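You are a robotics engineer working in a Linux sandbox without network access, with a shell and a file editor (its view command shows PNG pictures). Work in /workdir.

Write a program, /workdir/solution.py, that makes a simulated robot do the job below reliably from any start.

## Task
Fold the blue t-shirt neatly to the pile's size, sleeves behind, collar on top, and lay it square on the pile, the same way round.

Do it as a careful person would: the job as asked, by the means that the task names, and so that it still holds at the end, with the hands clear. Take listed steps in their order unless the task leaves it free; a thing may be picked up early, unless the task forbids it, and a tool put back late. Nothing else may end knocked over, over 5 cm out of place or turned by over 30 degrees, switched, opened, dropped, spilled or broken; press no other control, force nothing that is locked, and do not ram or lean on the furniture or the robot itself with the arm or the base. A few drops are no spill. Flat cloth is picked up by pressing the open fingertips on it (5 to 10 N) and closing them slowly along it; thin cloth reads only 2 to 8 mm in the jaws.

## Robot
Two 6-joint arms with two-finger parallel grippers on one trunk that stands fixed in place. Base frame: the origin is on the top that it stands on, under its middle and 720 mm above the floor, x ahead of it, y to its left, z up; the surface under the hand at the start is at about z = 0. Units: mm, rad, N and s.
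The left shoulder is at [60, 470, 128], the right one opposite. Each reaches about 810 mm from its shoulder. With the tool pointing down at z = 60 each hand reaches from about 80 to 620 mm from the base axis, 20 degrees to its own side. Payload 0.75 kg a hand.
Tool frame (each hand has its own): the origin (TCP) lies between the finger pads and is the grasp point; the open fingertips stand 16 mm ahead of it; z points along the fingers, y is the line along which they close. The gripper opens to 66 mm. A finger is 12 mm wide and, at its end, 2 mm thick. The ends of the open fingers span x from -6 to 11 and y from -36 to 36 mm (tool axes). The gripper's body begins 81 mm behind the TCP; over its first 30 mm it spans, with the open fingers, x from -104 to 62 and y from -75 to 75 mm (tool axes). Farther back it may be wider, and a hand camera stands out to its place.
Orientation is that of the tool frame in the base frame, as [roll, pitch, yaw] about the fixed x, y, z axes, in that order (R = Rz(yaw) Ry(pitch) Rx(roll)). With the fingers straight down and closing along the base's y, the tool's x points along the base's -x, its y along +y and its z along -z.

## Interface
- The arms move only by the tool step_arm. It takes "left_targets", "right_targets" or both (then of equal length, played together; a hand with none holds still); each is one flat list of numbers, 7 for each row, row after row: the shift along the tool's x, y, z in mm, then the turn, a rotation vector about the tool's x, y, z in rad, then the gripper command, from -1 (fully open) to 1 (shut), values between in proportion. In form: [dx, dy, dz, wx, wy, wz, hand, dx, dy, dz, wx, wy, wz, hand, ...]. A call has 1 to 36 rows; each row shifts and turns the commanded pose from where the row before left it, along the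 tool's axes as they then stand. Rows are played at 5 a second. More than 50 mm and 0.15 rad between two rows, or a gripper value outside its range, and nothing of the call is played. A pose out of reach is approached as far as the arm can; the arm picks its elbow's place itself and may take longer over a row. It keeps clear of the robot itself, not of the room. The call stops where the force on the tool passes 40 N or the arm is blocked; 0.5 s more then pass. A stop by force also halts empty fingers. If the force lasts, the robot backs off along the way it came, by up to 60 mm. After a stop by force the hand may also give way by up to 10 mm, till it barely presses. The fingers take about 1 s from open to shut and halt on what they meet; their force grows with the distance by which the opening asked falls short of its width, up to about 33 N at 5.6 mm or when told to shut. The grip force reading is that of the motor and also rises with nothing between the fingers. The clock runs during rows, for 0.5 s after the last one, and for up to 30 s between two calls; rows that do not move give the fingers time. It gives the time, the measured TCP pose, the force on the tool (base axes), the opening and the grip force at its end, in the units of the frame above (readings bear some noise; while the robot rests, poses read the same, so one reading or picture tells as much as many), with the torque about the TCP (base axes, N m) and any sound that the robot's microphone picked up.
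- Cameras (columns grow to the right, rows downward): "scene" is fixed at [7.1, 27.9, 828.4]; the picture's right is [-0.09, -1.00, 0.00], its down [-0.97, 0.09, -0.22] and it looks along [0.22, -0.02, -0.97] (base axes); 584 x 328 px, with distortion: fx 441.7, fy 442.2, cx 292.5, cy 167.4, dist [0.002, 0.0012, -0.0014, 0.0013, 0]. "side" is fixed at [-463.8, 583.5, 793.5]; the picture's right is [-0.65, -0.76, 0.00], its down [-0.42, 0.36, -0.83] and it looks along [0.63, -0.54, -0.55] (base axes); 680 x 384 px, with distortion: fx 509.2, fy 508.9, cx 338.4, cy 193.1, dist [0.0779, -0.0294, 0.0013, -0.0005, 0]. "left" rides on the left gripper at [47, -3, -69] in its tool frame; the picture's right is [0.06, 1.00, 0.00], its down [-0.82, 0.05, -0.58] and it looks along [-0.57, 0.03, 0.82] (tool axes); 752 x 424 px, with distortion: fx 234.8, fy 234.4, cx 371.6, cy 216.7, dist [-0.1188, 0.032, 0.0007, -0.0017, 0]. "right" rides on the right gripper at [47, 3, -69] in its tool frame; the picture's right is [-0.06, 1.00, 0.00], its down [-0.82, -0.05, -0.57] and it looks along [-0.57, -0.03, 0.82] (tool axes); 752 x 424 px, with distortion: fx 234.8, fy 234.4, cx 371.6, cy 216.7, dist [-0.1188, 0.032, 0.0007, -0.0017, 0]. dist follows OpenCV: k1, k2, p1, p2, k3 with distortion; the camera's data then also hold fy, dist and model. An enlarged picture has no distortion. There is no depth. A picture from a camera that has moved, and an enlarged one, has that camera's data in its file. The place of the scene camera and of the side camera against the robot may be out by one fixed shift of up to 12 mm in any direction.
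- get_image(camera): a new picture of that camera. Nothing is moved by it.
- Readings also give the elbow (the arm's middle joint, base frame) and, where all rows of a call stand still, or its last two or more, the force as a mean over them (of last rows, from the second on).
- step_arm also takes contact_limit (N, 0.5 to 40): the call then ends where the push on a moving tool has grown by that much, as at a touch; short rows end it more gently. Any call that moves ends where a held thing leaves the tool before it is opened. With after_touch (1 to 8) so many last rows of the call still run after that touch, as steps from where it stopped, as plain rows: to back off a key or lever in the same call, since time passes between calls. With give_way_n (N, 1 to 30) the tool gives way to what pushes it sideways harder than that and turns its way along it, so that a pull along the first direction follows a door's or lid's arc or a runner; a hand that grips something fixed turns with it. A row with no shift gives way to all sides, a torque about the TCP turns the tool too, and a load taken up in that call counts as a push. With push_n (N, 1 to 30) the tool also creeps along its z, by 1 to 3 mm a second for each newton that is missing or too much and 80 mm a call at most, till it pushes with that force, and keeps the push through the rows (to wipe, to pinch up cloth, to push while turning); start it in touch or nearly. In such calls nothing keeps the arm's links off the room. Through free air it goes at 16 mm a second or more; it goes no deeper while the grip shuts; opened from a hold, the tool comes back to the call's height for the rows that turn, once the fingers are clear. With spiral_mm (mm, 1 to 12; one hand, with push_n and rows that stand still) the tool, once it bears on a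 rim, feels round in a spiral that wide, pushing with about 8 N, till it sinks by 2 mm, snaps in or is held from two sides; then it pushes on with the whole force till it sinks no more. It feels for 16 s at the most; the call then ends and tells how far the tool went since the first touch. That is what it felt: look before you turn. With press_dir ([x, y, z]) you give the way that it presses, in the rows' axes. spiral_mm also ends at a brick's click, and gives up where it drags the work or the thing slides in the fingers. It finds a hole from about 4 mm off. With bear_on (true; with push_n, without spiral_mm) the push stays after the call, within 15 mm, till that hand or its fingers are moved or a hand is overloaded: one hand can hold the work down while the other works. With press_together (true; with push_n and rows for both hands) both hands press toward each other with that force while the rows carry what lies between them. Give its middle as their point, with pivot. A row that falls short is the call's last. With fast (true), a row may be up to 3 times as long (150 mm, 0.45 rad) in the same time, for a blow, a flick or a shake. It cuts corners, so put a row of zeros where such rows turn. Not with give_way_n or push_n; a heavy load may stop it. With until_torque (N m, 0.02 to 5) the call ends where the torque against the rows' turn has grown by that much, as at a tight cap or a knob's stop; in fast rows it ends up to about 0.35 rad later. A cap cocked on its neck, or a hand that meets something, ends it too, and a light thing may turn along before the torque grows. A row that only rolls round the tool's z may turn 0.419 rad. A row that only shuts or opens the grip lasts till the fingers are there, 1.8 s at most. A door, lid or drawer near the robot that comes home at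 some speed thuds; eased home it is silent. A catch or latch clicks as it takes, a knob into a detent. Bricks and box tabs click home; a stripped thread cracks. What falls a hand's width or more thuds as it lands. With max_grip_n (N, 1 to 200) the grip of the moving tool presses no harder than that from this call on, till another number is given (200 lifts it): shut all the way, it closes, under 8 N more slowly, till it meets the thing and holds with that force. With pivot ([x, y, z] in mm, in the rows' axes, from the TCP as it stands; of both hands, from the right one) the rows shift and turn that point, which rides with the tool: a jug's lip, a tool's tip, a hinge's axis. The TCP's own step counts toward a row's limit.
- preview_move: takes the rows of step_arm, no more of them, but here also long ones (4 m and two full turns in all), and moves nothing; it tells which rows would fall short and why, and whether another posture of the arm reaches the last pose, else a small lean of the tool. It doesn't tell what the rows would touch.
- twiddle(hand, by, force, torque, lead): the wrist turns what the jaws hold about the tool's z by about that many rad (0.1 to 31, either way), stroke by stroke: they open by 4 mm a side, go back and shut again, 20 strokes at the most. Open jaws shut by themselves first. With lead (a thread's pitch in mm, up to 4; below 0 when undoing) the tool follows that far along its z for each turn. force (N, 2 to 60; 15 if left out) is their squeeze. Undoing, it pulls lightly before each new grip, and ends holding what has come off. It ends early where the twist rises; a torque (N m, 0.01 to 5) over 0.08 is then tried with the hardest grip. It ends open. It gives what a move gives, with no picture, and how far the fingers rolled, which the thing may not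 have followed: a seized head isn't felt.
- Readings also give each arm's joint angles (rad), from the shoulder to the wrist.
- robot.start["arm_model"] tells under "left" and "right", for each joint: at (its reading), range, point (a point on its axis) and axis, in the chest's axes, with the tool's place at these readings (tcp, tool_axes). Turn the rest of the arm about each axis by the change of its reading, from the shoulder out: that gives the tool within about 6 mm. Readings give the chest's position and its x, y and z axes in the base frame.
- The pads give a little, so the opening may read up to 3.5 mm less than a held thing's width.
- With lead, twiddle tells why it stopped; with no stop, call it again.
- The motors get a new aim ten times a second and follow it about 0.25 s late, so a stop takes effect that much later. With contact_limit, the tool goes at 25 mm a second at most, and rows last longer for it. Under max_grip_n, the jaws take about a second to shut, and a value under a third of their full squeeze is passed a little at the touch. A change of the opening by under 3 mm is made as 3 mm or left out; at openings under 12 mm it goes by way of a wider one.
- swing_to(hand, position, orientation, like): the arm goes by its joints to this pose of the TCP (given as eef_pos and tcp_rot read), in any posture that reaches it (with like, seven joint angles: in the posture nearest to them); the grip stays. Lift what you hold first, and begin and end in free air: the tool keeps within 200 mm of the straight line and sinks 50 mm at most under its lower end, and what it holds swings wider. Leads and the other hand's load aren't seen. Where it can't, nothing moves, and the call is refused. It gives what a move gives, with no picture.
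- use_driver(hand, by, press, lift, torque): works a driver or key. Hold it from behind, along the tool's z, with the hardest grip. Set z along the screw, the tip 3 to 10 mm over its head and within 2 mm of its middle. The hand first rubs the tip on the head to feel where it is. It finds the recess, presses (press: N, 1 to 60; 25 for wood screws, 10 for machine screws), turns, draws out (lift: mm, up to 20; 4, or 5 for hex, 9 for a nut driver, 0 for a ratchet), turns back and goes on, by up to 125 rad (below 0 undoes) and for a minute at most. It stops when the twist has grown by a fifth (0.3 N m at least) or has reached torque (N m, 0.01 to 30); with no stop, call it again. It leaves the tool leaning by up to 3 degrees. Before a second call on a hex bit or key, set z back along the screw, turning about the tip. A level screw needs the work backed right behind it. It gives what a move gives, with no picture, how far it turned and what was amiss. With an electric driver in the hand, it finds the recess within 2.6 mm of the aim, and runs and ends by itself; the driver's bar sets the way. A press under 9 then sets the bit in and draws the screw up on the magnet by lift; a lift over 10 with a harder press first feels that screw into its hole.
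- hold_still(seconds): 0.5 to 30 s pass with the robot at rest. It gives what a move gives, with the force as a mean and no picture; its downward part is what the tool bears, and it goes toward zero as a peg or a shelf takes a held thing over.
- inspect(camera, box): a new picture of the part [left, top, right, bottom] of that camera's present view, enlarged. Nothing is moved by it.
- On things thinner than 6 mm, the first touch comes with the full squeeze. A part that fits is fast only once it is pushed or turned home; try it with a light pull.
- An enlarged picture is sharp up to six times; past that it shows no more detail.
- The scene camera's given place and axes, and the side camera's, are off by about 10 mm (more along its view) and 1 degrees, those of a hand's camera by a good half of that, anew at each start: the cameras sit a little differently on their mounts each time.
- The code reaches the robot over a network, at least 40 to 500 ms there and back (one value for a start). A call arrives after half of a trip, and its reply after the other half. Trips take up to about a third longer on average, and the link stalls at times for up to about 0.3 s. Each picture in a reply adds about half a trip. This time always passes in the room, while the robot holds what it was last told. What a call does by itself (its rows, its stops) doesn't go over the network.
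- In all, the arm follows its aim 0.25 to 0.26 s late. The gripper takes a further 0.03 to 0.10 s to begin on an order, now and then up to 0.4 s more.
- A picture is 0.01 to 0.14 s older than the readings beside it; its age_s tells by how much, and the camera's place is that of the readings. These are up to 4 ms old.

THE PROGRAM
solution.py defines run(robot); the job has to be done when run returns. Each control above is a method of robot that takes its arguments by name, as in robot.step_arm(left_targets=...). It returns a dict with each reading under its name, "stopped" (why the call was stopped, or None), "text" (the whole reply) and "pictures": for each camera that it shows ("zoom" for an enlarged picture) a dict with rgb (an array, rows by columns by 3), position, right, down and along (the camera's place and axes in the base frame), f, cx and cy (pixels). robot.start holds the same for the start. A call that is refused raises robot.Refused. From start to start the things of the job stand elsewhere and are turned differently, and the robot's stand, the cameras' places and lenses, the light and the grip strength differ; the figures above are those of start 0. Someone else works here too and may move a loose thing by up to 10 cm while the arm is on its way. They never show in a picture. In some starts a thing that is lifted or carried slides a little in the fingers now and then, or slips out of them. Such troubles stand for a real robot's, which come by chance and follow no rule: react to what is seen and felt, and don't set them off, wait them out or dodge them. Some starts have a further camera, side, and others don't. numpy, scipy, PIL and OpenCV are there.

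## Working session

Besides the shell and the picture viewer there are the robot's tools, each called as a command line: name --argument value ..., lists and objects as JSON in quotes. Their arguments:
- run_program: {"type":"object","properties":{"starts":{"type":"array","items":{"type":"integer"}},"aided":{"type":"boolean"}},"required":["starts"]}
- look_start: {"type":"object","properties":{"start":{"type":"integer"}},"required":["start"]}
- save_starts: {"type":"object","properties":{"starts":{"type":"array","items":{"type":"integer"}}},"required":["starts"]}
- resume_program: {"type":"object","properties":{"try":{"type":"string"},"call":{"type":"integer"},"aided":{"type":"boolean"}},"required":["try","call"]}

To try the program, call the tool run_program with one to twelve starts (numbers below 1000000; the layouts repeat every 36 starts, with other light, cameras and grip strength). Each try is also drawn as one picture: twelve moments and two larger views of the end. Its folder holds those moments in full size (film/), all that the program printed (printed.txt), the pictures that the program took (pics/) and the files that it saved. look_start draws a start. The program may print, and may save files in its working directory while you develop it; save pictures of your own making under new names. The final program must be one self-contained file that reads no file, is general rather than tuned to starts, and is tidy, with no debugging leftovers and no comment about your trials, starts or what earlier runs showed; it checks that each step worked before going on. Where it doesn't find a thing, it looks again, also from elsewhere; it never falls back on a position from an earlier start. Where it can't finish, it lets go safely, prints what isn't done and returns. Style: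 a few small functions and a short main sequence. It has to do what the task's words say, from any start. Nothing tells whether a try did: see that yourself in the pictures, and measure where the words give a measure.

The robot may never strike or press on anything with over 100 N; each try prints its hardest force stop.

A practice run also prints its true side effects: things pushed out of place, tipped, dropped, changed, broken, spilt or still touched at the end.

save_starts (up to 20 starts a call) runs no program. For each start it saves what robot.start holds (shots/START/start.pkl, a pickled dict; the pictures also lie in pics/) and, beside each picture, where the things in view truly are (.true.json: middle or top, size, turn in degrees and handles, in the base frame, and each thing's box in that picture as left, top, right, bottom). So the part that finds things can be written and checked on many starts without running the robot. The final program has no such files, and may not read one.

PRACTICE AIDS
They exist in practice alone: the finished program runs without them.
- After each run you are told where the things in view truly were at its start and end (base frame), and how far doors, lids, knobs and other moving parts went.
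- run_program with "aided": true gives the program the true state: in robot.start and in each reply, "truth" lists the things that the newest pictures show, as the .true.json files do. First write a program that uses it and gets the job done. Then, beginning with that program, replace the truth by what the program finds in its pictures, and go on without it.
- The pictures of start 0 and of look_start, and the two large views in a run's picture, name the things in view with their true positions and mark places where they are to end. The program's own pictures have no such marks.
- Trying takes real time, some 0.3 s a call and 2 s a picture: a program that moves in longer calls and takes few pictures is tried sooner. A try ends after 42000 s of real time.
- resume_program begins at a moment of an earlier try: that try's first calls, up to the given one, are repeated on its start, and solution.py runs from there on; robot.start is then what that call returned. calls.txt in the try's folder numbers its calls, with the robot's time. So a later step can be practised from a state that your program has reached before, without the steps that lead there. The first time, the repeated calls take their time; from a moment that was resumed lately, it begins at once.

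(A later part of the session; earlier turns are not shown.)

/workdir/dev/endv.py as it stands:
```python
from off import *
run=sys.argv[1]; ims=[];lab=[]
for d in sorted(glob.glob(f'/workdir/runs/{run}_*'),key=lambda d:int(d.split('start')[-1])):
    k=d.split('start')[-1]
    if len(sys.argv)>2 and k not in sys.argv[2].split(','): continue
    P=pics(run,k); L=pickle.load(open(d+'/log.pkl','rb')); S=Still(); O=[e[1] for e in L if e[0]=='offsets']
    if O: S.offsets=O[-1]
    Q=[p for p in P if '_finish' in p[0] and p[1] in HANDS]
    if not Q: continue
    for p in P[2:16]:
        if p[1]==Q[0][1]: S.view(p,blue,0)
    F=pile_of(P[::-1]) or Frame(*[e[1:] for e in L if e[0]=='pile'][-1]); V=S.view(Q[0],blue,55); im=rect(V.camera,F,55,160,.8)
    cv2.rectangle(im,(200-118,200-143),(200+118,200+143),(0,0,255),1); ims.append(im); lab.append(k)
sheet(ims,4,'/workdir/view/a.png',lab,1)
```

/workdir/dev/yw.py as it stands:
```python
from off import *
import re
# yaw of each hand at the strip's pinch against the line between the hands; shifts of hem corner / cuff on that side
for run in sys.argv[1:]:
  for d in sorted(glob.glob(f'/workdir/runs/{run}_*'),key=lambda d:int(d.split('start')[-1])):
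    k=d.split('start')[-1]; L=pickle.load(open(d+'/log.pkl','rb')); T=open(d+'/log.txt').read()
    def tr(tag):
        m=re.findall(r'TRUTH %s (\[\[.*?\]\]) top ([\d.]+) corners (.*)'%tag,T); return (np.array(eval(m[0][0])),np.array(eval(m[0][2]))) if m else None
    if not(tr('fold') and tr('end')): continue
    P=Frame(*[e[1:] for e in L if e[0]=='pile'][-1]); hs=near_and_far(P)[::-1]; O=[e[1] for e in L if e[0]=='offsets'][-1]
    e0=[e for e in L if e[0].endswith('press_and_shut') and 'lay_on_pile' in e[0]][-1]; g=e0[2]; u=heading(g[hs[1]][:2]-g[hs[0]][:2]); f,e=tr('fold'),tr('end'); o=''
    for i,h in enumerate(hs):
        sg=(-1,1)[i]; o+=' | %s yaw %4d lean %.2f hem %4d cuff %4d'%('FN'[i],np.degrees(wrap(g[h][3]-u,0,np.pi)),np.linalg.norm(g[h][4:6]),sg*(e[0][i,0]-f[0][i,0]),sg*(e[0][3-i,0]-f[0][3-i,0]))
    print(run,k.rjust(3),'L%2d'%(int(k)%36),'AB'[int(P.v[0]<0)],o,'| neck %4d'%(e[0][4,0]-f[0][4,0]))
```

```bash
cd /workdir; sed -n 420,820p dev/core.py
```

```text
    def __init__(self, arms, name, colour, z):
        self.name, self.z = name, z
        self.camera = self.picture = arms.robot.get_image(camera=name)["pictures"][name]
        self.rgb = cv2.GaussianBlur(self.picture["rgb"].astype(np.float32), (0, 0), 0.8)
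        self.clear = np.ones(self.rgb.shape[:2], np.uint8)
        if name in HANDS:
            self.read_pose = arms.read_pose(name)
            arms.mounts[name] += mount_error(self.picture, self.read_pose, arms.opening(name))
            self.place_camera(arms)
            finger = np.array([(-16, -16), (10, -12), (330, 30), (450, 30), (450, 330), (60, 330), (-18, 25)])
            for side, tip in zip((-1, 1), project(self.camera, fingertips(arms.pose(name), arms.opening(name)))):
                cv2.fillPoly(self.clear, [np.int32(tip + finger * (side, 1))], 0)
        self.evidence = np.float32(colour(self) * self.clear)

    def place_camera(self, arms):
        """Allow for what is known by now of the joints' offsets and of the camera's mount."""
        position, rotation = displaced(self.name, self.read_pose, arms.offsets[self.name])
        turn, mount = rotation * self.read_pose[1].inv(), np.median(arms.mounts[self.name] or [(0, 0, 0)], 0)
        axes = {axis: turn.apply(self.picture[axis]) for axis in ("right", "down", "along")}
        from_tool = turn.apply(self.picture["position"] - self.read_pose[0]) + rotation.apply(mount)
        self.camera = dict(self.picture, position=position + from_tool, **axes)

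    def __call__(self, xy):
        pixels = project(self.camera, np.concatenate([xy, np.full_like(xy[..., :1], self.z)], -1))
        return cv2.remap(self.evidence, pixels.astype(np.float32), None, cv2.INTER_LINEAR)


def square(half, cell):
    line = np.arange(-int(half / cell), int(half / cell) + 1) * float(cell)
    return np.stack(np.meshgrid(line, line), -1)


def fit(view, outline, frame, spot, size, reach, span, cell=2):
    """Shift frame by up to reach and turn it by up to span till the outline, within size of its
    point spot, suits the view best. Gives that frame and the share of the outline that agrees."""
    grid = square(max(size), cell)
    inside = np.zeros(grid.shape[:2], np.uint8)
    cv2.fillPoly(inside, [np.int32(((np.array(outline) - spot) / cell + len(grid) // 2) * 16)], 1, shift=4)
    depth = cell * (cv2.distanceTransform(inside, cv2.DIST_L2, 5) - cv2.distanceTransform(1 - inside, cv2.DIST_L2, 5))
    window = np.clip(3 - 3 * np.linalg.norm(grid / size, axis=2), 0, 1)
    weights = np.float32(np.sign(depth) * np.exp(-(np.clip(depth, -99, 99) / 22) ** 2) * window)
    best, search = (frame, -1), square(max(size) + reach, cell) + spot
    for turn in np.linspace(-span, span, 2 * int(span / 0.045) + 1):
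        tried = frame.pinned(spot, frame.at(spot), turn)
        scores = cv2.matchTemplate(view(tried.at(search)), weights, cv2.TM_CCORR) / np.abs(weights).sum()
        _, score, _, at = cv2.minMaxLoc(scores)
        if score > best[1]:
            best = tried.pinned(spot, tried.at(spot + (np.array(at) - len(scores) // 2) * cell)), score
    return best


def edge(view, start, way, reach=150):
    """The distance from start along way at which the colour ends."""
    distances = np.arange(0.0, reach)
    band = start + distances[:, None, None] * way + np.arange(-12, 13, 3)[:, None] * left_of(way)
    return distances[np.argmax(np.cumsum(view(band).mean(1)))]


def home_in(arms, hand, grip, frame):
    """Bring a hand down over a grip, fitting its outline anew on the way; gives the goal for the pinch."""
    arms.rise([hand], 150)
    for z, doubt in ((150, grip.doubt), (105, (26, 0.15)), (62, (12, 0))):
        facing = frame.at(grip.facing) - frame.origin
        arms.move({hand: aim(frame.at(grip.point), z, heading(facing), facing * grip.lean, OPEN)})
        frame, score = fit(View(arms, hand, blue, grip.z), grip.outline, frame, grip.spot, grip.size, *doubt)
        if score < 0.4:
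            raise Trouble(grip.name + " was not found")
    return aim(frame.at(grip.point), 45, heading(facing), facing * grip.lean, grip.jaws)


def look_down(arms, hand, point, along, colour, z, height):
    """The view of a point on the level z from a hand that faces along or against the given way."""
    facing = unit(wrap(heading(along), heading(point - ARM_ROOT[hand][:2]), np.pi))
    arms.rise([hand], z + 75)
    arms.move({hand: aim(point + (32 - 0.21 * height) * facing, max(z + height, arms.goal[hand][2]),
                         heading(facing), (0, 0), OPEN)}, {hand: aim(z=z + height)})
    return View(arms, hand, colour, z)


def middle_across(arms, hand, point, along, height=60):
    """The middle of the folded shirt beside point, its width there and the view."""
    view = look_down(arms, hand, point, along, blue, 8, height)
    left, right = (edge(view, point, side * left_of(along)) for side in (1, -1))
    return point + left_of(along) * (left - right) / 2, left + right, view


def find_end(arms, hand, tip, out):
    """The middle of the folded shirt's end that points along out."""
    for height in (140, 75):
        middle, _, view = middle_across(arms, hand, tip - 35 * out, out, height)
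        tip = middle + out * (edge(view, middle - 30 * out, out) - 30)
    return tip


def find_heap(arms):
    """The crumpled shirt's frame, as the first camera that sees it well has it."""
    for name in ("scene", *HANDS):
        view = View(arms, name, blue, 12)
        heap, score = fit(view, HEAP, Frame((100, 0), np.pi / 2), (120, -15), (190, 150), 300, np.pi, 4)
        if score > 0.5:
            return heap
    raise Trouble("the crumpled shirt was not found")


def fit_pile(view, frame, reach, span):
    return fit(view, PILE, frame, (0, 0), (170, 190), reach, span, 4)


def look_at_pile(arms, hand, pile, distance, outward, sideways, turn, colour=pale, z=RIM_LEVEL):
    """Aim a hand's camera at the pile and give its view."""
    out = unit(heading(pile.origin - ARM_ROOT[hand][:2]))
    yaw = heading(out) + turn * SIDE[hand]
    lean = outward * out + sideways * SIDE[hand] * left_of(out) - 0.19 * unit(yaw)
    tcp = (*pile.origin, RIM_LEVEL) - orientation(lean, yaw).apply((47 - 0.19 * distance, 0, 0.98 * distance - 69))
    arms.move({hand: aim(tcp[:2], tcp[2], yaw, lean, OPEN)})
    return View(arms, hand, colour, z)


def near_and_far(pile):
    return HANDS if pile.origin[1] > 0 else HANDS[::-1]


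def rim_equations(view, seen, pile):
    """For each clear bit of the rim: its factors for the arm's offsets and the pile's x, y and turn, and its gap."""
    bits = [(a + (b - a) * share, left_of(unit(heading(b - a)))) for a, b in zip(RIM, RIM[1:])
            for share in np.linspace(0, 1, 2 * int(np.linalg.norm(b - a) / 12) + 1)[1::2]]
    (rim, outward), steps = map(np.array, zip(*bits)), np.arange(-12, 12.1, 0.5)
    sums = np.cumsum(view(seen.at(rim[:, None, :2] + outward[:, None] * (steps[:, None] - 0.25))), 1)
    found = np.c_[seen.at(rim[:, :2] + outward * steps[sums.argmax(1), None]), [view.z] * len(rim)]
    rim, outward = np.c_[pile.at(rim[:, :2]), rim[:, 2]], outward @ [pile.u, pile.v]
    rays = found - view.camera["position"]
    normals = np.c_[outward, -(rays[:, :2] * outward).sum(1) / rays[:, 2]]
    shifts = [np.cross(axis, found - point) for point, axis in zip(*joints(view.name, *view.read_pose))]
    shifts += [(-1, 0, 0), (0, -1, 0), np.cross(rim - (*pile.origin, 0), (0, 0, 1)), rim - found]
    clear = (sums.max(1) - np.maximum(sums[:, -1], 0) > 6) & (normals[:, 2] > 0)
    return np.transpose([(normals * shift).sum(1) for shift in shifts])[clear]


def adjust(arms, pile, fits):
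    """Alter the joints' offsets and the pile's place so that the fits of all views agree, outliers apart."""
    rows = []
    for view, seen in fits:
        own = rim_equations(view, seen, pile)
        rows.append(np.c_[own[:, :8] * (view.name == "left"), own[:, :8] * (view.name == "right"), own[:, 8:]])
    factors, gaps = np.vstack(rows)[:, :-1], np.vstack(rows)[:, -1]
    stiffness = np.diag((4 / np.r_[USUAL_OFFSETS, USUAL_OFFSETS, 100, 100, 1]) ** 2)
    pull, weights = stiffness @ np.r_[arms.offsets["left"], arms.offsets["right"], 0, 0, 0], 1
    for _ in range(10):
        change = np.linalg.solve(factors.T * weights @ factors + stiffness, factors.T * weights @ gaps - pull)
        weights = 1 / (1 + ((gaps - factors @ change) / 2.5) ** 2)
    arms.offsets = {"left": arms.offsets["left"] + change[:8], "right": arms.offsets["right"] + change[8:16]}
    return Frame(pile.origin + change[16:18], pile.angle + change[18])


def reconcile(arms, views, pile):
    """The pile's place by all views, which also settle which end is the collar."""
    pile = max(pile, Frame(pile.origin, pile.angle + np.pi),
               key=lambda frame: sum(fit_pile(view, frame, 90, 0.25)[1] for view in views))
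    for doubt in ((90, 0.25), (30, 0.1), (8, 0)):
        fits = [(view, *fit_pile(view, pile, *doubt)) for view in views]
        pile = adjust(arms, pile, [(view, seen) for view, seen, score in fits if score > 0.2])
        for view in views:
            view.place_camera(arms)
    return pile


def survey(arms, pile):
    """Look at the pile from many postures of both arms; this gives its place and the offsets of their joints."""
    views = []
    for hand, plan in zip(near_and_far(pile), (NEAR_VIEWS, FAR_VIEWS)):
        views += [look_at_pile(arms, hand, pile, *how) for how in plan]
        arms.park([hand])
    return reconcile(arms, views, pile)


def pile_guesses(arms):
    """Likely places of the pile as the parked hands and the scene camera see them, the best first."""
    fits = [fit_pile(View(arms, name, pale, RIM_LEVEL), Frame((200, 230 * side), 0), 140, np.pi)
            for hand, side in SIDE.items() for name in (hand, "scene")]
    return [frame for frame, _ in sorted(fits, key=lambda found: -found[1])]


def find_pile(arms):
    """The pile's frame, with v toward its collar."""
    for guess in pile_guesses(arms):
        hand = near_and_far(guess)[0]
        pile, score = fit_pile(look_at_pile(arms, hand, guess, *NEAR_VIEWS[0]), guess, 120, np.pi)
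        if score > 0.33:
            return survey(arms, pile)
        arms.park([hand])
    raise Trouble("the pile was not found")


def check_pile(arms, pile):
    """The pile's place, found anew if it has been moved."""
    hand = near_and_far(pile)[0]
    seen, score = fit_pile(look_at_pile(arms, hand, pile, *NEAR_VIEWS[0]), pile, 120, 0.5)
    arms.park([hand])
    stayed = score > 0.25 and np.abs(pile.inside(seen.at(RIM[:, :2])) - RIM[:, :2]).max() < 13
    return pile if stayed else find_pile(arms)


# ---------------------------------------------------------------- folding

def take(arms, frame, thickness=1, **grips):
    """Find and pinch the grips that are named for the hands, looking first where frame has them."""
    goals = {hand: home_in(arms, hand, grip, frame) for hand, grip in grips.items()}
    arms.pinch(goals, " and ".join(grip.name for grip in grips.values()), thickness)


def spread(arms, way):
    """Let the shirt hang by its cuffs and lay it face up with the hem toward x * way; the left hand lets go.
    Gives the frame in which the hem is to be expected."""
    x, y, early, last = (330, 68, (-48, -44), 175) if way > 0 else (160, 130, (40, 10), 140)

    def hold(back, half, z, lean, **pace):
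        return dict({hand: aim((x - way * back, y + side * half), z, -side * np.pi / 2, (0, -side * lean))
                     for hand, side in SIDE.items()}, **pace)

    arms.carry(dict({hand: aim(z=100) for hand in HANDS}, step=30), hold(way * (x - 270), 160, 280, 0.5),
               hold(way * (x - 270), 215, 420, 0.6))
    arms.carry(hold(early[0], 220, 415, 0.6), hold(early[1], 228, 365, 0.5, step=25), hold(0, 228, 320, 0.4, step=15))
    left_x = max(190, x - 225 * way)
    arms.carry(hold(90, 228, 260, 0.4),
               dict(left=aim((left_x, y + 228), last, lean=(0, -0.3)),
                    right=aim((max(135, x - 225 * way), y - 228), last)),
               dict(left=aim((left_x, y + 210), 150 if way > 0 else 70)))
    arms.let_go(["left"])
    arms.move(dict(left=aim((280, y + 170), 300, jaws=OPEN)))
    return Frame((0, 0), np.pi / 2 * (1 - way), way).pinned(HEM.point, (315, -42) if way > 0 else (162, 56))


def lay_collar(arms, way):
    """Hang the shirt by cuff and hem and lay its collar part flat; the right hand lets go.
    Gives the frame in which the shoulder is to be expected."""
    y, cuff = (-200, (180, 120)) if way > 0 else (0, (160, 105))

    def spot(ahead, left):
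        return 282 + way * ahead, y + left

    arms.carry(dict(left=aim(z=100), right=aim(z=200), step=30),
               dict(left=aim((270 + 40 * way, y + 170), 400, -np.pi / 2 * (1 + way / 2), (0, -0.3)),
                    right=aim((270 - 40 * way, y - 70), 300, np.pi / 2 * (1 + way / 2), (0, 0.2))),
               dict(left=aim(spot(-70, 215), 530, -np.pi / 2, (0, 0)),
                    right=aim(spot(-70, -90), 430, np.pi / 2 * (1 + way), (0, 0))),
               dict(left=aim(spot(-165, 198), 480), right=aim(spot(-160, -120), 405), step=25))
    arms.carry(dict(left=aim(spot(-140, 216), 365), right=aim(spot(-130, -100), 290)),
               dict(left=aim(spot(-20, 360), 150), right=aim(spot(*cuff), 70)), step=35)
    arms.let_go(["right"])
    return Frame((0, 0), np.pi / 2 + 0.3 * way, way).pinned(SHOULDER.point, spot(80, 44))


def free_place(pile, way):
    """Where the long folded strip can lie clear of the pile, in reach of both hands."""
    angle, middle, shift = (1.47, (287, -85), (0, -1)) if way > 0 else (2.1, (290, 55), (0.3, 1))
    rim = pile.at(square(1, 0.2).reshape(-1, 2) * (95, 112))
    for distance in range(0, 200, 5):
        strip = Frame(middle + distance * np.array(shift), angle, way)
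        if (np.abs(strip.inside(rim)) > (139, 223)).any(1).all():
            return strip.pinned((0, STRIP_LENGTH / 2), strip.origin)
    raise Trouble("there is no room beside the pile")


def landing_errors(arms, strip):
    """For each hand: how much farther along u than planned the first side's edge has come to lie."""
    planned = {"right": (60 - 8 * strip.flip, 112), "left": (-25 - 5 * strip.flip, 400)}
    return {hand: np.clip(edge(View(arms, hand, blue, 3), strip.at((u - 35, v)), strip.u, 70) - 35, -20, 20)
            for hand, (u, v) in planned.items()}


def fold_sides(arms, strip):
    """Hang the shirt by one side and lay it down to and fro, so that both sides come to lie under it.
    The way back is suited to where the first side has landed."""
    errors = dict.fromkeys(HANDS, 0)

    def hold(u, z, lean=0.0, **pace):
        """The wider pinch at the hem has used up more cloth, so that hand keeps nearer to where the cloth lands."""
        places = {"right": (u, SHOULDER.point[1] - 3, z),
                  "left": (u - 14 * lean, HEM.point[1] + 3, z - 10 + 20 * lean)}
        goals = {}
        for hand, (u, v, z) in places.items():
            facing = -strip.v * SIDE[hand]
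            goals[hand] = aim(strip.at((u + 1.1 * errors[hand], v)), z * (1 + errors[hand] / 380), heading(facing),
                              0.15 * facing - lean * strip.u)
        return dict(goals, **pace)

    y = arms.goal["left"][1]
    arms.carry(dict(left=aim(z=200), right=aim(z=100), step=30),
               dict(left=aim((280, y - 12), 390, -np.pi / 2, (0, -0.2)),
                    right=aim((280, y - 382), 390, np.pi / 2, (0, 0.2))),
               hold(131, 369))
    arms.carry(hold(131, 369, rows=3), hold(27, 304), step=30)
    arms.carry(hold(-73, 226), hold(-104, 191), step=30)
    errors = landing_errors(arms, strip)
    arms.carry(hold(-107, 187), hold(-87, 177), hold(-50, 152, 0.1), hold(4, 120, 0.3), hold(44, 90, 0.5), step=25)
    arms.carry(hold(77, 54, 0.5), hold(92, 26, 0.5, step=12), step=25)
    arms.let_go(HANDS, away=strip.u * 12)


def measure_strip(arms, strip):
    """The strip's frame, with its origin where it is to be doubled, and its width there."""
    collar = find_end(arms, "right", strip.at((0, 4)), -strip.v)
    arms.park(["right"])
    hem = find_end(arms, "left", strip.at((0, STRIP_LENGTH)), strip.v)
    if abs(np.linalg.norm(hem - collar) - STRIP_LENGTH) > 70:
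        raise Trouble("the shirt does not lie flat with its sides folded")
    along = unit(heading(hem - collar))
    expected = collar + along * (FOLDED_LENGTH - 2)
    middle, width, _ = middle_across(arms, "left", expected, along)
    arms.park(["left"])
    if abs(width - STRIP_WIDTH) > 30:
        middle, width = expected, STRIP_WIDTH
    return Frame(middle, heading(-along)), width


def astride(frame, holds, v, z, lifted=0.0, jaws=KEEP, **pace):
    """Goals for both hands, facing each other across the v axis of frame and shifted together into reach.
    holds has the u of each hand's fingertips and its lean; the second hand leans more if it has to make room.
    As the strip is lifted (0 to 1), both lean farther inward, which keeps its sides from swinging open."""
    goals, least = {}, 0
    for hand, (u, lean) in holds.items():
        inward = -np.sign(u) * frame.u
        goals[hand] = aim(frame.at((u, v)), z, heading(inward), inward * max(lean + 0.2 * lifted, least), jaws)
        taken = nearest_lean(hand, goals[hand])
        goals[hand][:3] += tilt(taken).apply((0, 0, TO_TIPS))
        least = 1.2 - taken @ inward
    shift = sum(into_reach(hand, goal[:2], goal[2]) for hand, goal in goals.items())
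    for goal in goals.values():
        goal[:2] += shift
    return dict(goals, **pace)


def take_strip(arms, fold, width, near, far):
    """Pinch the strip where each side lies under it. The hand from the pile's side leans as little as lets it face
    squarely across. Gives the holds as they have come out, drawn a little apart."""
    half = np.clip(42 + 0.6 * (width - STRIP_WIDTH), 39, 52)
    for lean in (0.31, 0.37, 0.43, 0.49, 0.55):
        holds = {far: (-half, 0.89), near: (half, lean)}
        goals = astride(fold, holds, 0, 32, jaws=62)
        if abs(wrap(levelled(near, goals[near])[3] - goals[near][3])) < 0.1:
            break
    arms.move(astride(fold, holds, 0, 190), astride(fold, holds, 0, 70))
    arms.pinch(goals, "the strip", thickness=4.2, force=9, farther=-7)
    for hand, (u, lean) in holds.items():
        position, rotation = arms.pose(hand)
        holds[hand] = fold.inside((position + rotation.apply((0, 0, TO_TIPS)))[:2])[0] + 3 * np.sign(u), lean
    return holds


def lay_on_pile(arms, fold, width, pile):
    """Lift the strip across its middle, so that it hangs doubled, and lay it down from the collar on."""
    holds = take_strip(arms, fold, width, *near_and_far(pile))
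    first, last = fold.at((0, 110 if pile.v[0] > 0 else 0)), pile.at((0, 154))
    high, turn = PILE_TOP + FOLDED_LENGTH + 14, wrap(pile.angle - fold.angle)
    arms.carry(astride(fold, holds, 10, 82, step=25),
               *[astride(Frame(first + (last - first) * share, fold.angle + turn * share), holds, 0, high, share)
                 for share in np.linspace(0, 1, 5)], step=30)
    for v, z, lifted in ((152, 221, 1), (139, 208, 1), (80, 176, 1), (-20, 81, 0.6), (-77, 37, 0), (-94, 26, 0)):
        arms.true_up_together()
        arms.carry(astride(pile, holds, v, PILE_TOP + z, lifted, rows=3), step=25)
    arms.let_go(HANDS, away=-pile.v * 15)


def check_result(arms, pile):
    """Look at the folded shirt from above and compare its size and edges with the pile's."""
    arms.park()
    view = look_at_pile(arms, near_and_far(pile)[0], pile, *NEAR_VIEWS[0], blue, PILE_TOP + 15)
    for way, size in zip((pile.u, pile.v), PILE_SIZE):
        starts = pile.origin + np.outer((-55, 0, 55), left_of(way))
        gaps = [max(edge(view, start, side * way) for start in starts) - size / 2 for side in (-1, 1)]
        if np.abs([*gaps, sum(gaps)]).max() > 25:
            raise Trouble("the shirt does not lie within 25 mm of the pile's size and edges")


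def fold_shirt(arms):
    """The whole job. way is 1 where the shirt's hem is to be spread away from the robot, and -1 where toward it."""
    arms.park()
    pile = find_pile(arms)
    heap = find_heap(arms)
    way = -np.sign(heap.u[1])
    take(arms, heap, left=CUFFS[int(way < 0)], right=CUFFS[int(way > 0)])
    take(arms, spread(arms, way), thickness=2.65, left=HEM)
    take(arms, lay_collar(arms, way), right=SHOULDER)
    strip = free_place(pile, way)
    fold_sides(arms, strip)
    fold, width = measure_strip(arms, strip)
    pile = check_pile(arms, pile)
    lay_on_pile(arms, fold, width, pile)
    check_result(arms, pile)


def run(robot):
    arms = Arms(robot)
    try:
        fold_shirt(arms)
    except (Trouble, robot.Refused) as trouble:
        print("Not done:", trouble)
        with suppress(Trouble, robot.Refused):
            arms.put_down()
    with suppress(Trouble, robot.Refused):
        arms.park()
```

```bash
cd /workdir/dev; python3 mk.py; cat mk.py; cat real.py; wc ../solution.py
```

```text
"mk.py 'starts:dict' ... -> dev solution with per-start variants"
import sys,pickle,numpy as np
V={}
for a in sys.argv[1:]:
    ks,d=a.split(':',1)
    for k in ks.split(','):
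        s=pickle.load(open(f'/workdir/shots/{k}/start.pkl','rb')); V.setdefault(round(float(np.sum(s['left_eef_pos'])+np.sum(s['right_eef_pos'])),1),{}).update(eval('dict(%s)'%d))
open('/workdir/solution.py','w').write(''.join(open(f).read() for f in('core.py','spy.py','real.py'))+'_VAR=%r\n'%V)
def _setup(s):
    def stage(tag,F=lambda r,*a:r): return lambda r,*a:_tell(tag,F(r,*a))
    _hook('spread',stage('spread')); _hook('lay_collar',stage('collar'))
    _hook('fold_sides',lambda r,a,f:_tell('strip',_G.pop('strip')),lambda a,f:_G.__setitem__('strip',f))
    _hook('carry',lambda r,*a,**k:_tell('lay',_G['strip'],('scene','side')) if 'strip' in _G and LAYPICS else None,cls=Arms)
    _hook('measure_strip',lambda r,a,f:_tell('fold',r[0],()))
    _hook('take_strip',lambda r,*a:print('HOLDS',r))
    _hook('landing_errors',lambda r,*a:print('errors',r))
    v=_VAR.get(round(float(np.sum(s.start['left_eef_pos'])+np.sum(s.start['right_eef_pos'])),1),{}); globals().update(v); print('VARIANT',v)
def _finish(s):
    a=_G['arms']; P=_pile(); print('FINISH'); _tell('end',P,('scene','side'))
    n,f=near_and_far(P); look_at_pile(a,n,P,340,0,0,0); _tell('end',P,()); a.park([n]); look_at_pile(a,f,P,260,.9,0,0); a.park([f])
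LAYPICS=True
  927  6158 49922 ../solution.py
```

run_program --starts '[176,185,153,126,134,214,173,252,147,159,168,177]' --aided true

```text
start 176: the program ran to its end; ended at 191 s after 139 calls; force stops 0; side effects: none; picture: runs/035_start176/film.png
truly, at the start (base frame, mm): blue t-shirt middle [210.0, -68.0, 25.0], its own corners (two of the hem, then the upper outer ends) [[246.0, -87.0, 2.0], [213.0, -33.0, 39.0], [204.0, 41.0, 18.0], [247.0, -179.0, 1.0]], the middle of its top edge [99.0, 2.0, 5.0], 22% lying open; folded t-shirt middle [153.0, 180.0, 31.0], turned 81.0 degrees; folded t-shirt middle [143.0, 183.0, 10.0], turned 78.0 degrees
truly, at the end (base frame, mm): blue t-shirt middle [163.0, 172.0, 58.0], its own corners (two of the hem, then the upper outer ends) [[100.0, 139.0, 52.0], [118.0, 202.0, 56.0], [121.0, 173.0, 50.0], [101.0, 192.0, 46.0]], the middle of its top edge [36.0, 192.0, 43.0], 31% lying open; folded t-shirt middle [153.0, 180.0, 31.0], turned 81.0 degrees; folded t-shirt middle [143.0, 183.0, 10.0], turned 78.0 degrees

start 185: the program ran to its end; ended at 211 s after 140 calls; force stops 0; side effects: none; picture: runs/035_start185/film.png
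truly, at the start (base frame, mm): blue t-shirt middle [161.0, -160.0, 25.0], its own corners (two of the hem, then the upper outer ends) [[201.0, -168.0, 2.0], [153.0, -126.0, 39.0], [122.0, -58.0, 18.0], [229.0, -255.0, 1.0]], the middle of its top edge [34.0, -127.0, 5.0], 23% lying open; folded t-shirt middle [140.0, 219.0, 31.0], turned 62.0 degrees; folded t-shirt middle [132.0, 216.0, 10.0], turned 59.0 degrees
truly, at the end (base frame, mm): blue t-shirt middle [145.0, 203.0, 56.0], its own corners (two of the hem, then the upper outer ends) [[62.0, 168.0, 48.0], [119.0, 273.0, 47.0], [98.0, 226.0, 43.0], [71.0, 227.0, 47.0]], the middle of its top edge [36.0, 269.0, 43.0], 31% lying open; folded t-shirt middle [140.0, 219.0, 31.0], turned 62.0 degrees; folded t-shirt middle [132.0, 216.0, 10.0], turned 59.0 degrees

start 153: the program ran to its end; ended at 263 s after 141 calls; force stops 0; side effects: none; picture: runs/035_start153/film.png
truly, at the start (base frame, mm): blue t-shirt middle [189.0, -71.0, 25.0], its own corners (two of the hem, then the upper outer ends) [[225.0, -91.0, 2.0], [192.0, -36.0, 39.0], [183.0, 38.0, 18.0], [225.0, -182.0, 1.0]], the middle of its top edge [79.0, -1.0, 5.0], 23% lying open; folded t-shirt middle [170.0, 185.0, 31.0], turned 89.0 degrees; folded t-shirt middle [160.0, 183.0, 10.0], turned 87.0 degrees
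truly, at the end (base frame, mm): blue t-shirt middle [183.0, 182.0, 58.0], its own corners (two of the hem, then the upper outer ends) [[125.0, 153.0, 52.0], [130.0, 210.0, 56.0], [133.0, 184.0, 46.0], [113.0, 214.0, 54.0]], the middle of its top edge [58.0, 187.0, 43.0], 28% lying open; folded t-shirt middle [170.0, 185.0, 31.0], turned 89.0 degrees; folded t-shirt middle [160.0, 183.0, 10.0], turned 87.0 degrees

start 126: the program ran to its end; ended at 277 s after 142 calls; force stops 0; side effects: none; picture: runs/035_start126/film.png
truly, at the start (base frame, mm): blue t-shirt middle [160.0, -99.0, 25.0], its own corners (two of the hem, then the upper outer ends) [[193.0, -123.0, 2.0], [167.0, -65.0, 39.0], [168.0, 10.0, 18.0], [181.0, -214.0, 1.0]], the middle of its top edge [60.0, -15.0, 5.0], 23% lying open; folded t-shirt middle [213.0, 203.0, 31.0], turned 118.0 degrees; folded t-shirt middle [207.0, 199.0, 10.0], turned 115.0 degrees
truly, at the end (base frame, mm): blue t-shirt middle [225.0, 193.0, 56.0], its own corners (two of the hem, then the upper outer ends) [[187.0, 132.0, 47.0], [155.0, 208.0, 48.0], [177.0, 154.0, 43.0], [147.0, 180.0, 48.0]], the middle of its top edge [115.0, 128.0, 37.0], 31% lying open; folded t-shirt middle [213.0, 203.0, 31.0], turned 118.0 degrees; folded t-shirt middle [207.0, 199.0, 10.0], turned 115.0 degrees

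start 134: the program ran to its end; ended at 214 s after 143 calls; force stops 0; side effects: none; picture: runs/035_start134/film.png
truly, at the start (base frame, mm): blue t-shirt middle [175.0, -92.0, 25.0], its own corners (two of the hem, then the upper outer ends) [[206.0, -119.0, 2.0], [185.0, -59.0, 39.0], [193.0, 16.0, 18.0], [186.0, -209.0, 1.0]], the middle of its top edge [82.0, 0.0, 5.0], 22% lying open; folded t-shirt middle [235.0, 181.0, 31.0], turned 83.0 degrees; folded t-shirt middle [225.0, 184.0, 10.0], turned 81.0 degrees
truly, at the end (base frame, mm): blue t-shirt middle [244.0, 176.0, 57.0], its own corners (two of the hem, then the upper outer ends) [[180.0, 153.0, 54.0], [201.0, 226.0, 44.0], [179.0, 202.0, 43.0], [179.0, 213.0, 56.0]], the middle of its top edge [120.0, 191.0, 43.0], 30% lying open; folded t-shirt middle [235.0, 181.0, 31.0], turned 83.0 degrees; folded t-shirt middle [225.0, 184.0, 10.0], turned 81.0 degrees

start 214: the program ran to its end; ended at 220 s after 139 calls; force stops 0; side effects: none; picture: runs/035_start214/film.png
truly, at the start (base frame, mm): blue t-shirt middle [190.0, 74.0, 25.0], its own corners (two of the hem, then the upper outer ends) [[153.0, 89.0, 2.0], [192.0, 39.0, 39.0], [209.0, -34.0, 18.0], [143.0, 181.0, 1.0]], the middle of its top edge [308.0, 16.0, 5.0], 22% lying open; folded t-shirt middle [197.0, -167.0, 31.0], turned -76.0 degrees; folded t-shirt middle [207.0, -154.0, 10.0], turned -78.0 degrees
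truly, at the end (base frame, mm): blue t-shirt middle [188.0, -168.0, 54.0], its own corners (two of the hem, then the upper outer ends) [[232.0, -92.0, 47.0], [262.0, -187.0, 55.0], [241.0, -121.0, 56.0], [256.0, -169.0, 43.0]], the middle of its top edge [313.0, -146.0, 41.0], 32% lying open; folded t-shirt middle [197.0, -167.0, 31.0], turned -76.0 degrees; folded t-shirt middle [207.0, -154.0, 10.0], turned -78.0 degrees

start 173: the program ran to its end; ended at 253 s after 139 calls; force stops 0; side effects: none; picture: runs/035_start173/film.png
truly, at the start (base frame, mm): blue t-shirt middle [203.0, -7.0, 25.0], its own corners (two of the hem, then the upper outer ends) [[240.0, -23.0, 2.0], [202.0, 28.0, 39.0], [186.0, 101.0, 18.0], [249.0, -114.0, 1.0]], the middle of its top edge [86.0, 52.0, 5.0], 23% lying open; folded t-shirt middle [243.0, 286.0, 31.0], turned 114.0 degrees; folded t-shirt middle [235.0, 280.0, 10.0], turned 112.0 degrees
truly, at the end (base frame, mm): blue t-shirt middle [251.0, 275.0, 56.0], its own corners (two of the hem, then the upper outer ends) [[229.0, 198.0, 54.0], [179.0, 279.0, 54.0], [194.0, 251.0, 43.0], [181.0, 243.0, 47.0]], the middle of its top edge [135.0, 233.0, 35.0], 31% lying open; folded t-shirt middle [243.0, 286.0, 31.0], turned 114.0 degrees; folded t-shirt middle [235.0, 280.0, 10.0], turned 112.0 degrees

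start 252: the program ran to its end; ended at 230 s after 141 calls; force stops 0; side effects: none; picture: runs/035_start252/film.png
truly, at the start (base frame, mm): blue t-shirt middle [229.0, 65.0, 25.0], its own corners (two of the hem, then the upper outer ends) [[196.0, 89.0, 2.0], [222.0, 31.0, 39.0], [220.0, -44.0, 18.0], [208.0, 180.0, 1.0]], the middle of its top edge [329.0, -20.0, 5.0], 23% lying open; folded t-shirt middle [280.0, -223.0, 31.0], turned -78.0 degrees; folded t-shirt middle [290.0, -211.0, 10.0], turned -81.0 degrees
truly, at the end (base frame, mm): blue t-shirt middle [266.0, -230.0, 57.0], its own corners (two of the hem, then the upper outer ends) [[310.0, -188.0, 47.0], [325.0, -256.0, 57.0], [331.0, -195.0, 52.0], [316.0, -208.0, 43.0]], the middle of its top edge [390.0, -211.0, 43.0], 30% lying open; folded t-shirt middle [280.0, -223.0, 31.0], turned -78.0 degrees; folded t-shirt middle [290.0, -211.0, 10.0], turned -81.0 degrees

start 147: the program ran to its end; ended at 223 s after 139 calls; force stops 0; side effects: none; picture: runs/035_start147/film.png
truly, at the start (base frame, mm): blue t-shirt middle [216.0, 14.0, 25.0], its own corners (two of the hem, then the upper outer ends) [[185.0, 40.0, 2.0], [207.0, -20.0, 39.0], [200.0, -94.0, 18.0], [203.0, 130.0, 1.0]], the middle of its top edge [310.0, -77.0, 5.0], 22% lying open; folded t-shirt middle [188.0, -274.0, 31.0], turned -100.0 degrees; folded t-shirt middle [198.0, -277.0, 10.0], turned -103.0 degrees
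truly, at the end (base frame, mm): blue t-shirt middle [177.0, -277.0, 56.0], its own corners (two of the hem, then the upper outer ends) [[255.0, -248.0, 46.0], [217.0, -350.0, 61.0], [238.0, -264.0, 67.0], [239.0, -298.0, 43.0]], the middle of its top edge [296.0, -317.0, 43.0], 32% lying open; folded t-shirt middle [188.0, -274.0, 31.0], turned -100.0 degrees; folded t-shirt middle [198.0, -277.0, 10.0], turned -103.0 degrees

start 159: the program ran to its end; ended at 237 s after 139 calls; force stops 0; side effects: none; picture: runs/035_start159/film.png
truly, at the start (base frame, mm): blue t-shirt middle [254.0, 67.0, 25.0], its own corners (two of the hem, then the upper outer ends) [[213.0, 66.0, 2.0], [269.0, 36.0, 39.0], [315.0, -24.0, 18.0], [167.0, 145.0, 1.0]], the middle of its top edge [385.0, 62.0, 5.0], 22% lying open; folded t-shirt middle [186.0, -252.0, 31.0], turned -91.0 degrees; folded t-shirt middle [196.0, -251.0, 10.0], turned -94.0 degrees
truly, at the end (base frame, mm): blue t-shirt middle [177.0, -257.0, 56.0], its own corners (two of the hem, then the upper outer ends) [[246.0, -216.0, 46.0], [227.0, -316.0, 56.0], [249.0, -274.0, 57.0], [258.0, -262.0, 47.0]], the middle of its top edge [302.0, -271.0, 42.0], 31% lying open; folded t-shirt middle [186.0, -252.0, 31.0], turned -91.0 degrees; folded t-shirt middle [196.0, -251.0, 10.0], turned -94.0 degrees

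start 168: the program ran to its end; ended at 218 s after 139 calls; force stops 0; side effects: none; picture: runs/035_start168/film.png
truly, at the start (base frame, mm): blue t-shirt middle [260.0, 79.0, 25.0], its own corners (two of the hem, then the upper outer ends) [[220.0, 85.0, 2.0], [270.0, 45.0, 39.0], [303.0, -22.0, 18.0], [189.0, 171.0, 1.0]], the middle of its top edge [388.0, 50.0, 5.0], 23% lying open; folded t-shirt middle [144.0, -235.0, 31.0], turned -92.0 degrees; folded t-shirt middle [154.0, -234.0, 10.0], turned -94.0 degrees
truly, at the end (base frame, mm): blue t-shirt middle [133.0, -235.0, 57.0], its own corners (two of the hem, then the upper outer ends) [[203.0, -204.0, 47.0], [193.0, -287.0, 49.0], [205.0, -234.0, 57.0], [167.0, -251.0, 47.0]], the middle of its top edge [259.0, -237.0, 42.0], 30% lying open; folded t-shirt middle [144.0, -235.0, 31.0], turned -92.0 degrees; folded t-shirt middle [154.0, -234.0, 10.0], turned -94.0 degrees

start 177: the program ran to its end; ended at 204 s after 140 calls; force stops 0; side effects: none; picture: runs/035_start177/film.png
truly, at the start (base frame, mm): blue t-shirt middle [159.0, -124.0, 25.0], its own corners (two of the hem, then the upper outer ends) [[199.0, -128.0, 2.0], [148.0, -91.0, 38.0], [113.0, -26.0, 16.0], [234.0, -213.0, 1.0]], the middle of its top edge [30.0, -100.0, 5.0], 22% lying open
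truly, at the end (base frame, mm): blue t-shirt middle [90.0, 211.0, 58.0], its own corners (two of the hem, then the upper outer ends) [[-6.0, 212.0, 43.0], [56.0, 272.0, 49.0], [60.0, 275.0, 46.0], [51.0, 282.0, 63.0]], the middle of its top edge [-31.0, 244.0, 43.0], 29% lying open; folded t-shirt middle [81.0, 218.0, 31.0], turned 62.0 degrees; folded t-shirt middle [72.0, 215.0, 10.0], turned 59.0 degrees
```

```bash
cd /workdir/dev; grep "Not done\|CRASH" ../runs/035_*/log.txt; python3 pk.py 035; python3 nk.py 035; python3 yw.py 035; python3 endv.py 035
```

```text
035 126 B strip [174, 172, 177] widths [186 185 188 188 189 191] extent [111  85] 196 ends [102 125] 227
035 134 B strip [184, 167, 178] widths [180 191 197 198 201 199] extent [108  97] 205 ends [118 110] 228
035 147 A strip [189, 185, 190] widths [190 196 203 201 196 194] extent [ 97 111] 208 ends [113 110] 223
035 153 B strip [159, 176, 184] widths [168 175 181 186 184 180] extent [99 89] 188 ends [107 115] 222
035 159 A strip [189, 186, 181] widths [185 195 199 206 199 193] extent [ 97 114] 211 ends [111 113] 224
035 168 A strip [183, 174, 185] widths [179 184 189 192 189 187] extent [93 99] 192 ends [120 108] 228
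035 173 B strip [186, 182, 197] widths [183 183 195 194 178 183] extent [112  83] 195 ends [112 108] 220
035 176 B strip [187, 178, 179] widths [181 182 193 209 208 196] extent [103 107] 210 ends [112 118] 230
035 177 B strip [181, 174, 180] widths [173 182 194 202 205 204] extent [111  95] 206 ends [110 117] 227
035 185 B strip [175, 171, 186] widths [183 187 197 203 200 192] extent [121  85] 206 ends [116 112] 228
035 214 A strip [185, 178, 187] widths [181 190 202 203 204 204] extent [105 100] 205 ends [119 109] 228
035 252 A strip [180, 177, 184] widths [178 189 194 199 192 180] extent [ 98 109] 207 ends [115 109] 224
035 126 B dl  0.19  0.21 dz   0 hands u  -4   4 yaw   2 stretch   1 | neck -13 > -20 foldend u -12 yaw   0 | v neck 122 fold -104 tips -81
035 134 B dl  0.19  0.18 dz  -4 hands u   0   0 yaw  -1 stretch   8 | neck -17 >  -4 foldend u  -2 yaw   4 | v neck 115 fold -104 tips -90
035 147 A dl  0.37  0.18 dz  -8 hands u  -1   0 yaw  -2 stretch   3 | neck   2 >  24 foldend u  -1 yaw  -5 | v neck 114 fold -106 tips -88
035 153 B dl  0.19  0.19 dz  -2 hands u  -2   0 yaw   0 stretch   9 | neck  -3 >   0 foldend u   2 yaw   2 | v neck 112 fold -106 tips -82
035 159 A dl  0.26  0.19 dz  -5 hands u   3  -1 yaw  -3 stretch   7 | neck   1 >  17 foldend u   0 yaw  -6 | v neck 116 fold -106 tips -86
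035 168 A dl  0.18  0.19 dz  -3 hands u  -1   2 yaw  -2 stretch   9 | neck   6 >  -2 foldend u  -3 yaw  -4 | v neck 115 fold -109 tips -91
035 173 B dl  0.18  0.20 dz   0 hands u  -3 -16 yaw   0 stretch   6 | neck   6 >  -4 foldend u -19 yaw  -2 | v neck 120 fold -100 tips -79
035 176 B dl  0.17  0.17 dz  -1 hands u   0  -2 yaw  -1 stretch   6 | neck -15 >  -6 foldend u  -3 yaw   0 | v neck 117 fold -103 tips -83
035 177 B dl -0.02  0.19 dz   8 hands u  -6  -3 yaw   0 stretch   7 | neck -23 > -30 foldend u   3 yaw   0 | v neck 111 fold -110 tips -84
035 185 B dl  0.06  0.18 dz  -5 hands u  -4   0 yaw   0 stretch   7 | neck   3 >  -5 foldend u  -9 yaw   2 | v neck 115 fold -108 tips -89
035 214 A dl  0.18  0.13 dz   1 hands u -11   0 yaw   2 stretch   4 | neck  -1 >   8 foldend u   1 yaw   2 | v neck 118 fold -109 tips -93
035 252 A dl  0.17  0.16 dz   3 hands u  -2  -5 yaw  -4 stretch   2 | neck  -3 >  11 foldend u  -6 yaw  -6 | v neck 110 fold -108 tips -87
B [   0.     0.1    0.2   -0.8   -3.3   -2.6   -0.4    6.6   -8.9   -9.9   -5.8    0.9  116.  -105.5  -84.4] 
 sd [ 0.   0.1  0.   4.3  2.2  6.1  1.1  2.2 10.1 10.1  7.5  2.1  3.7  3.1  3.7]
A [   1.     0.2    0.2   -2.6   -2.9   -1.3   -2.     5.5    1.    11.6   -2.    -3.8  114.6 -107.8  -89.6] 
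 sd [0.  0.1 0.  4.4 4.9 2.3 2.3 2.6 3.  8.7 2.8 3.2 2.7 1.3 2.5]
const,A,dlf,dln,dz,u,neck0 [  -0.8    2.8   81.  -352.9    0.     1.2    0.5] +- [ 3.4  4.  22.  91.8  0.5  0.5  0.2] res 3.9652373821387106
035 126 L18 B  | F yaw    0 lean 0.89 hem   -8 cuff   23 | N yaw   -4 lean 0.49 hem   11 cuff   41 | neck   -7
035 134 L26 B  | F yaw    0 lean 0.89 hem   -7 cuff   18 | N yaw   -2 lean 0.43 hem   13 cuff   72 | neck   13
035 147 L 3 A  | F yaw    0 lean 0.89 hem   17 cuff   49 | N yaw    0 lean 0.31 hem  -22 cuff   16 | neck   22
035 153 L 9 B  | F yaw    0 lean 0.89 hem   -6 cuff   13 | N yaw   -2 lean 0.37 hem  -13 cuff   81 | neck    3
035 159 L15 A  | F yaw    0 lean 0.89 hem   29 cuff   49 | N yaw    0 lean 0.31 hem  -27 cuff   33 | neck   16
035 168 L24 A  | F yaw    0 lean 0.89 hem   11 cuff   42 | N yaw    0 lean 0.31 hem    6 cuff   50 | neck   -8
035 173 L29 B  | F yaw    0 lean 0.89 hem    7 cuff   59 | N yaw    0 lean 0.31 hem  -11 cuff   41 | neck  -10
035 176 L32 B  | F yaw    0 lean 0.89 hem   11 cuff   19 | N yaw   -4 lean 0.57 hem  -26 cuff   42 | neck    9
035 177 L33 B  | F yaw    0 lean 0.89 hem    1 cuff    5 | N yaw    0 lean 0.31 hem   15 cuff   93 | neck   -7
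035 185 L 5 B  | F yaw    0 lean 0.89 hem   44 cuff   36 | N yaw   -2 lean 0.38 hem    5 cuff   50 | neck   -8
035 214 L34 A  | F yaw    0 lean 0.89 hem   42 cuff   39 | N yaw    4 lean 0.54 hem  -12 cuff   16 | neck    9
035 252 L 0 A  | F yaw    0 lean 0.89 hem    8 cuff   79 | N yaw    1 lean 0.52 hem   -3 cuff   32 | neck   14
```

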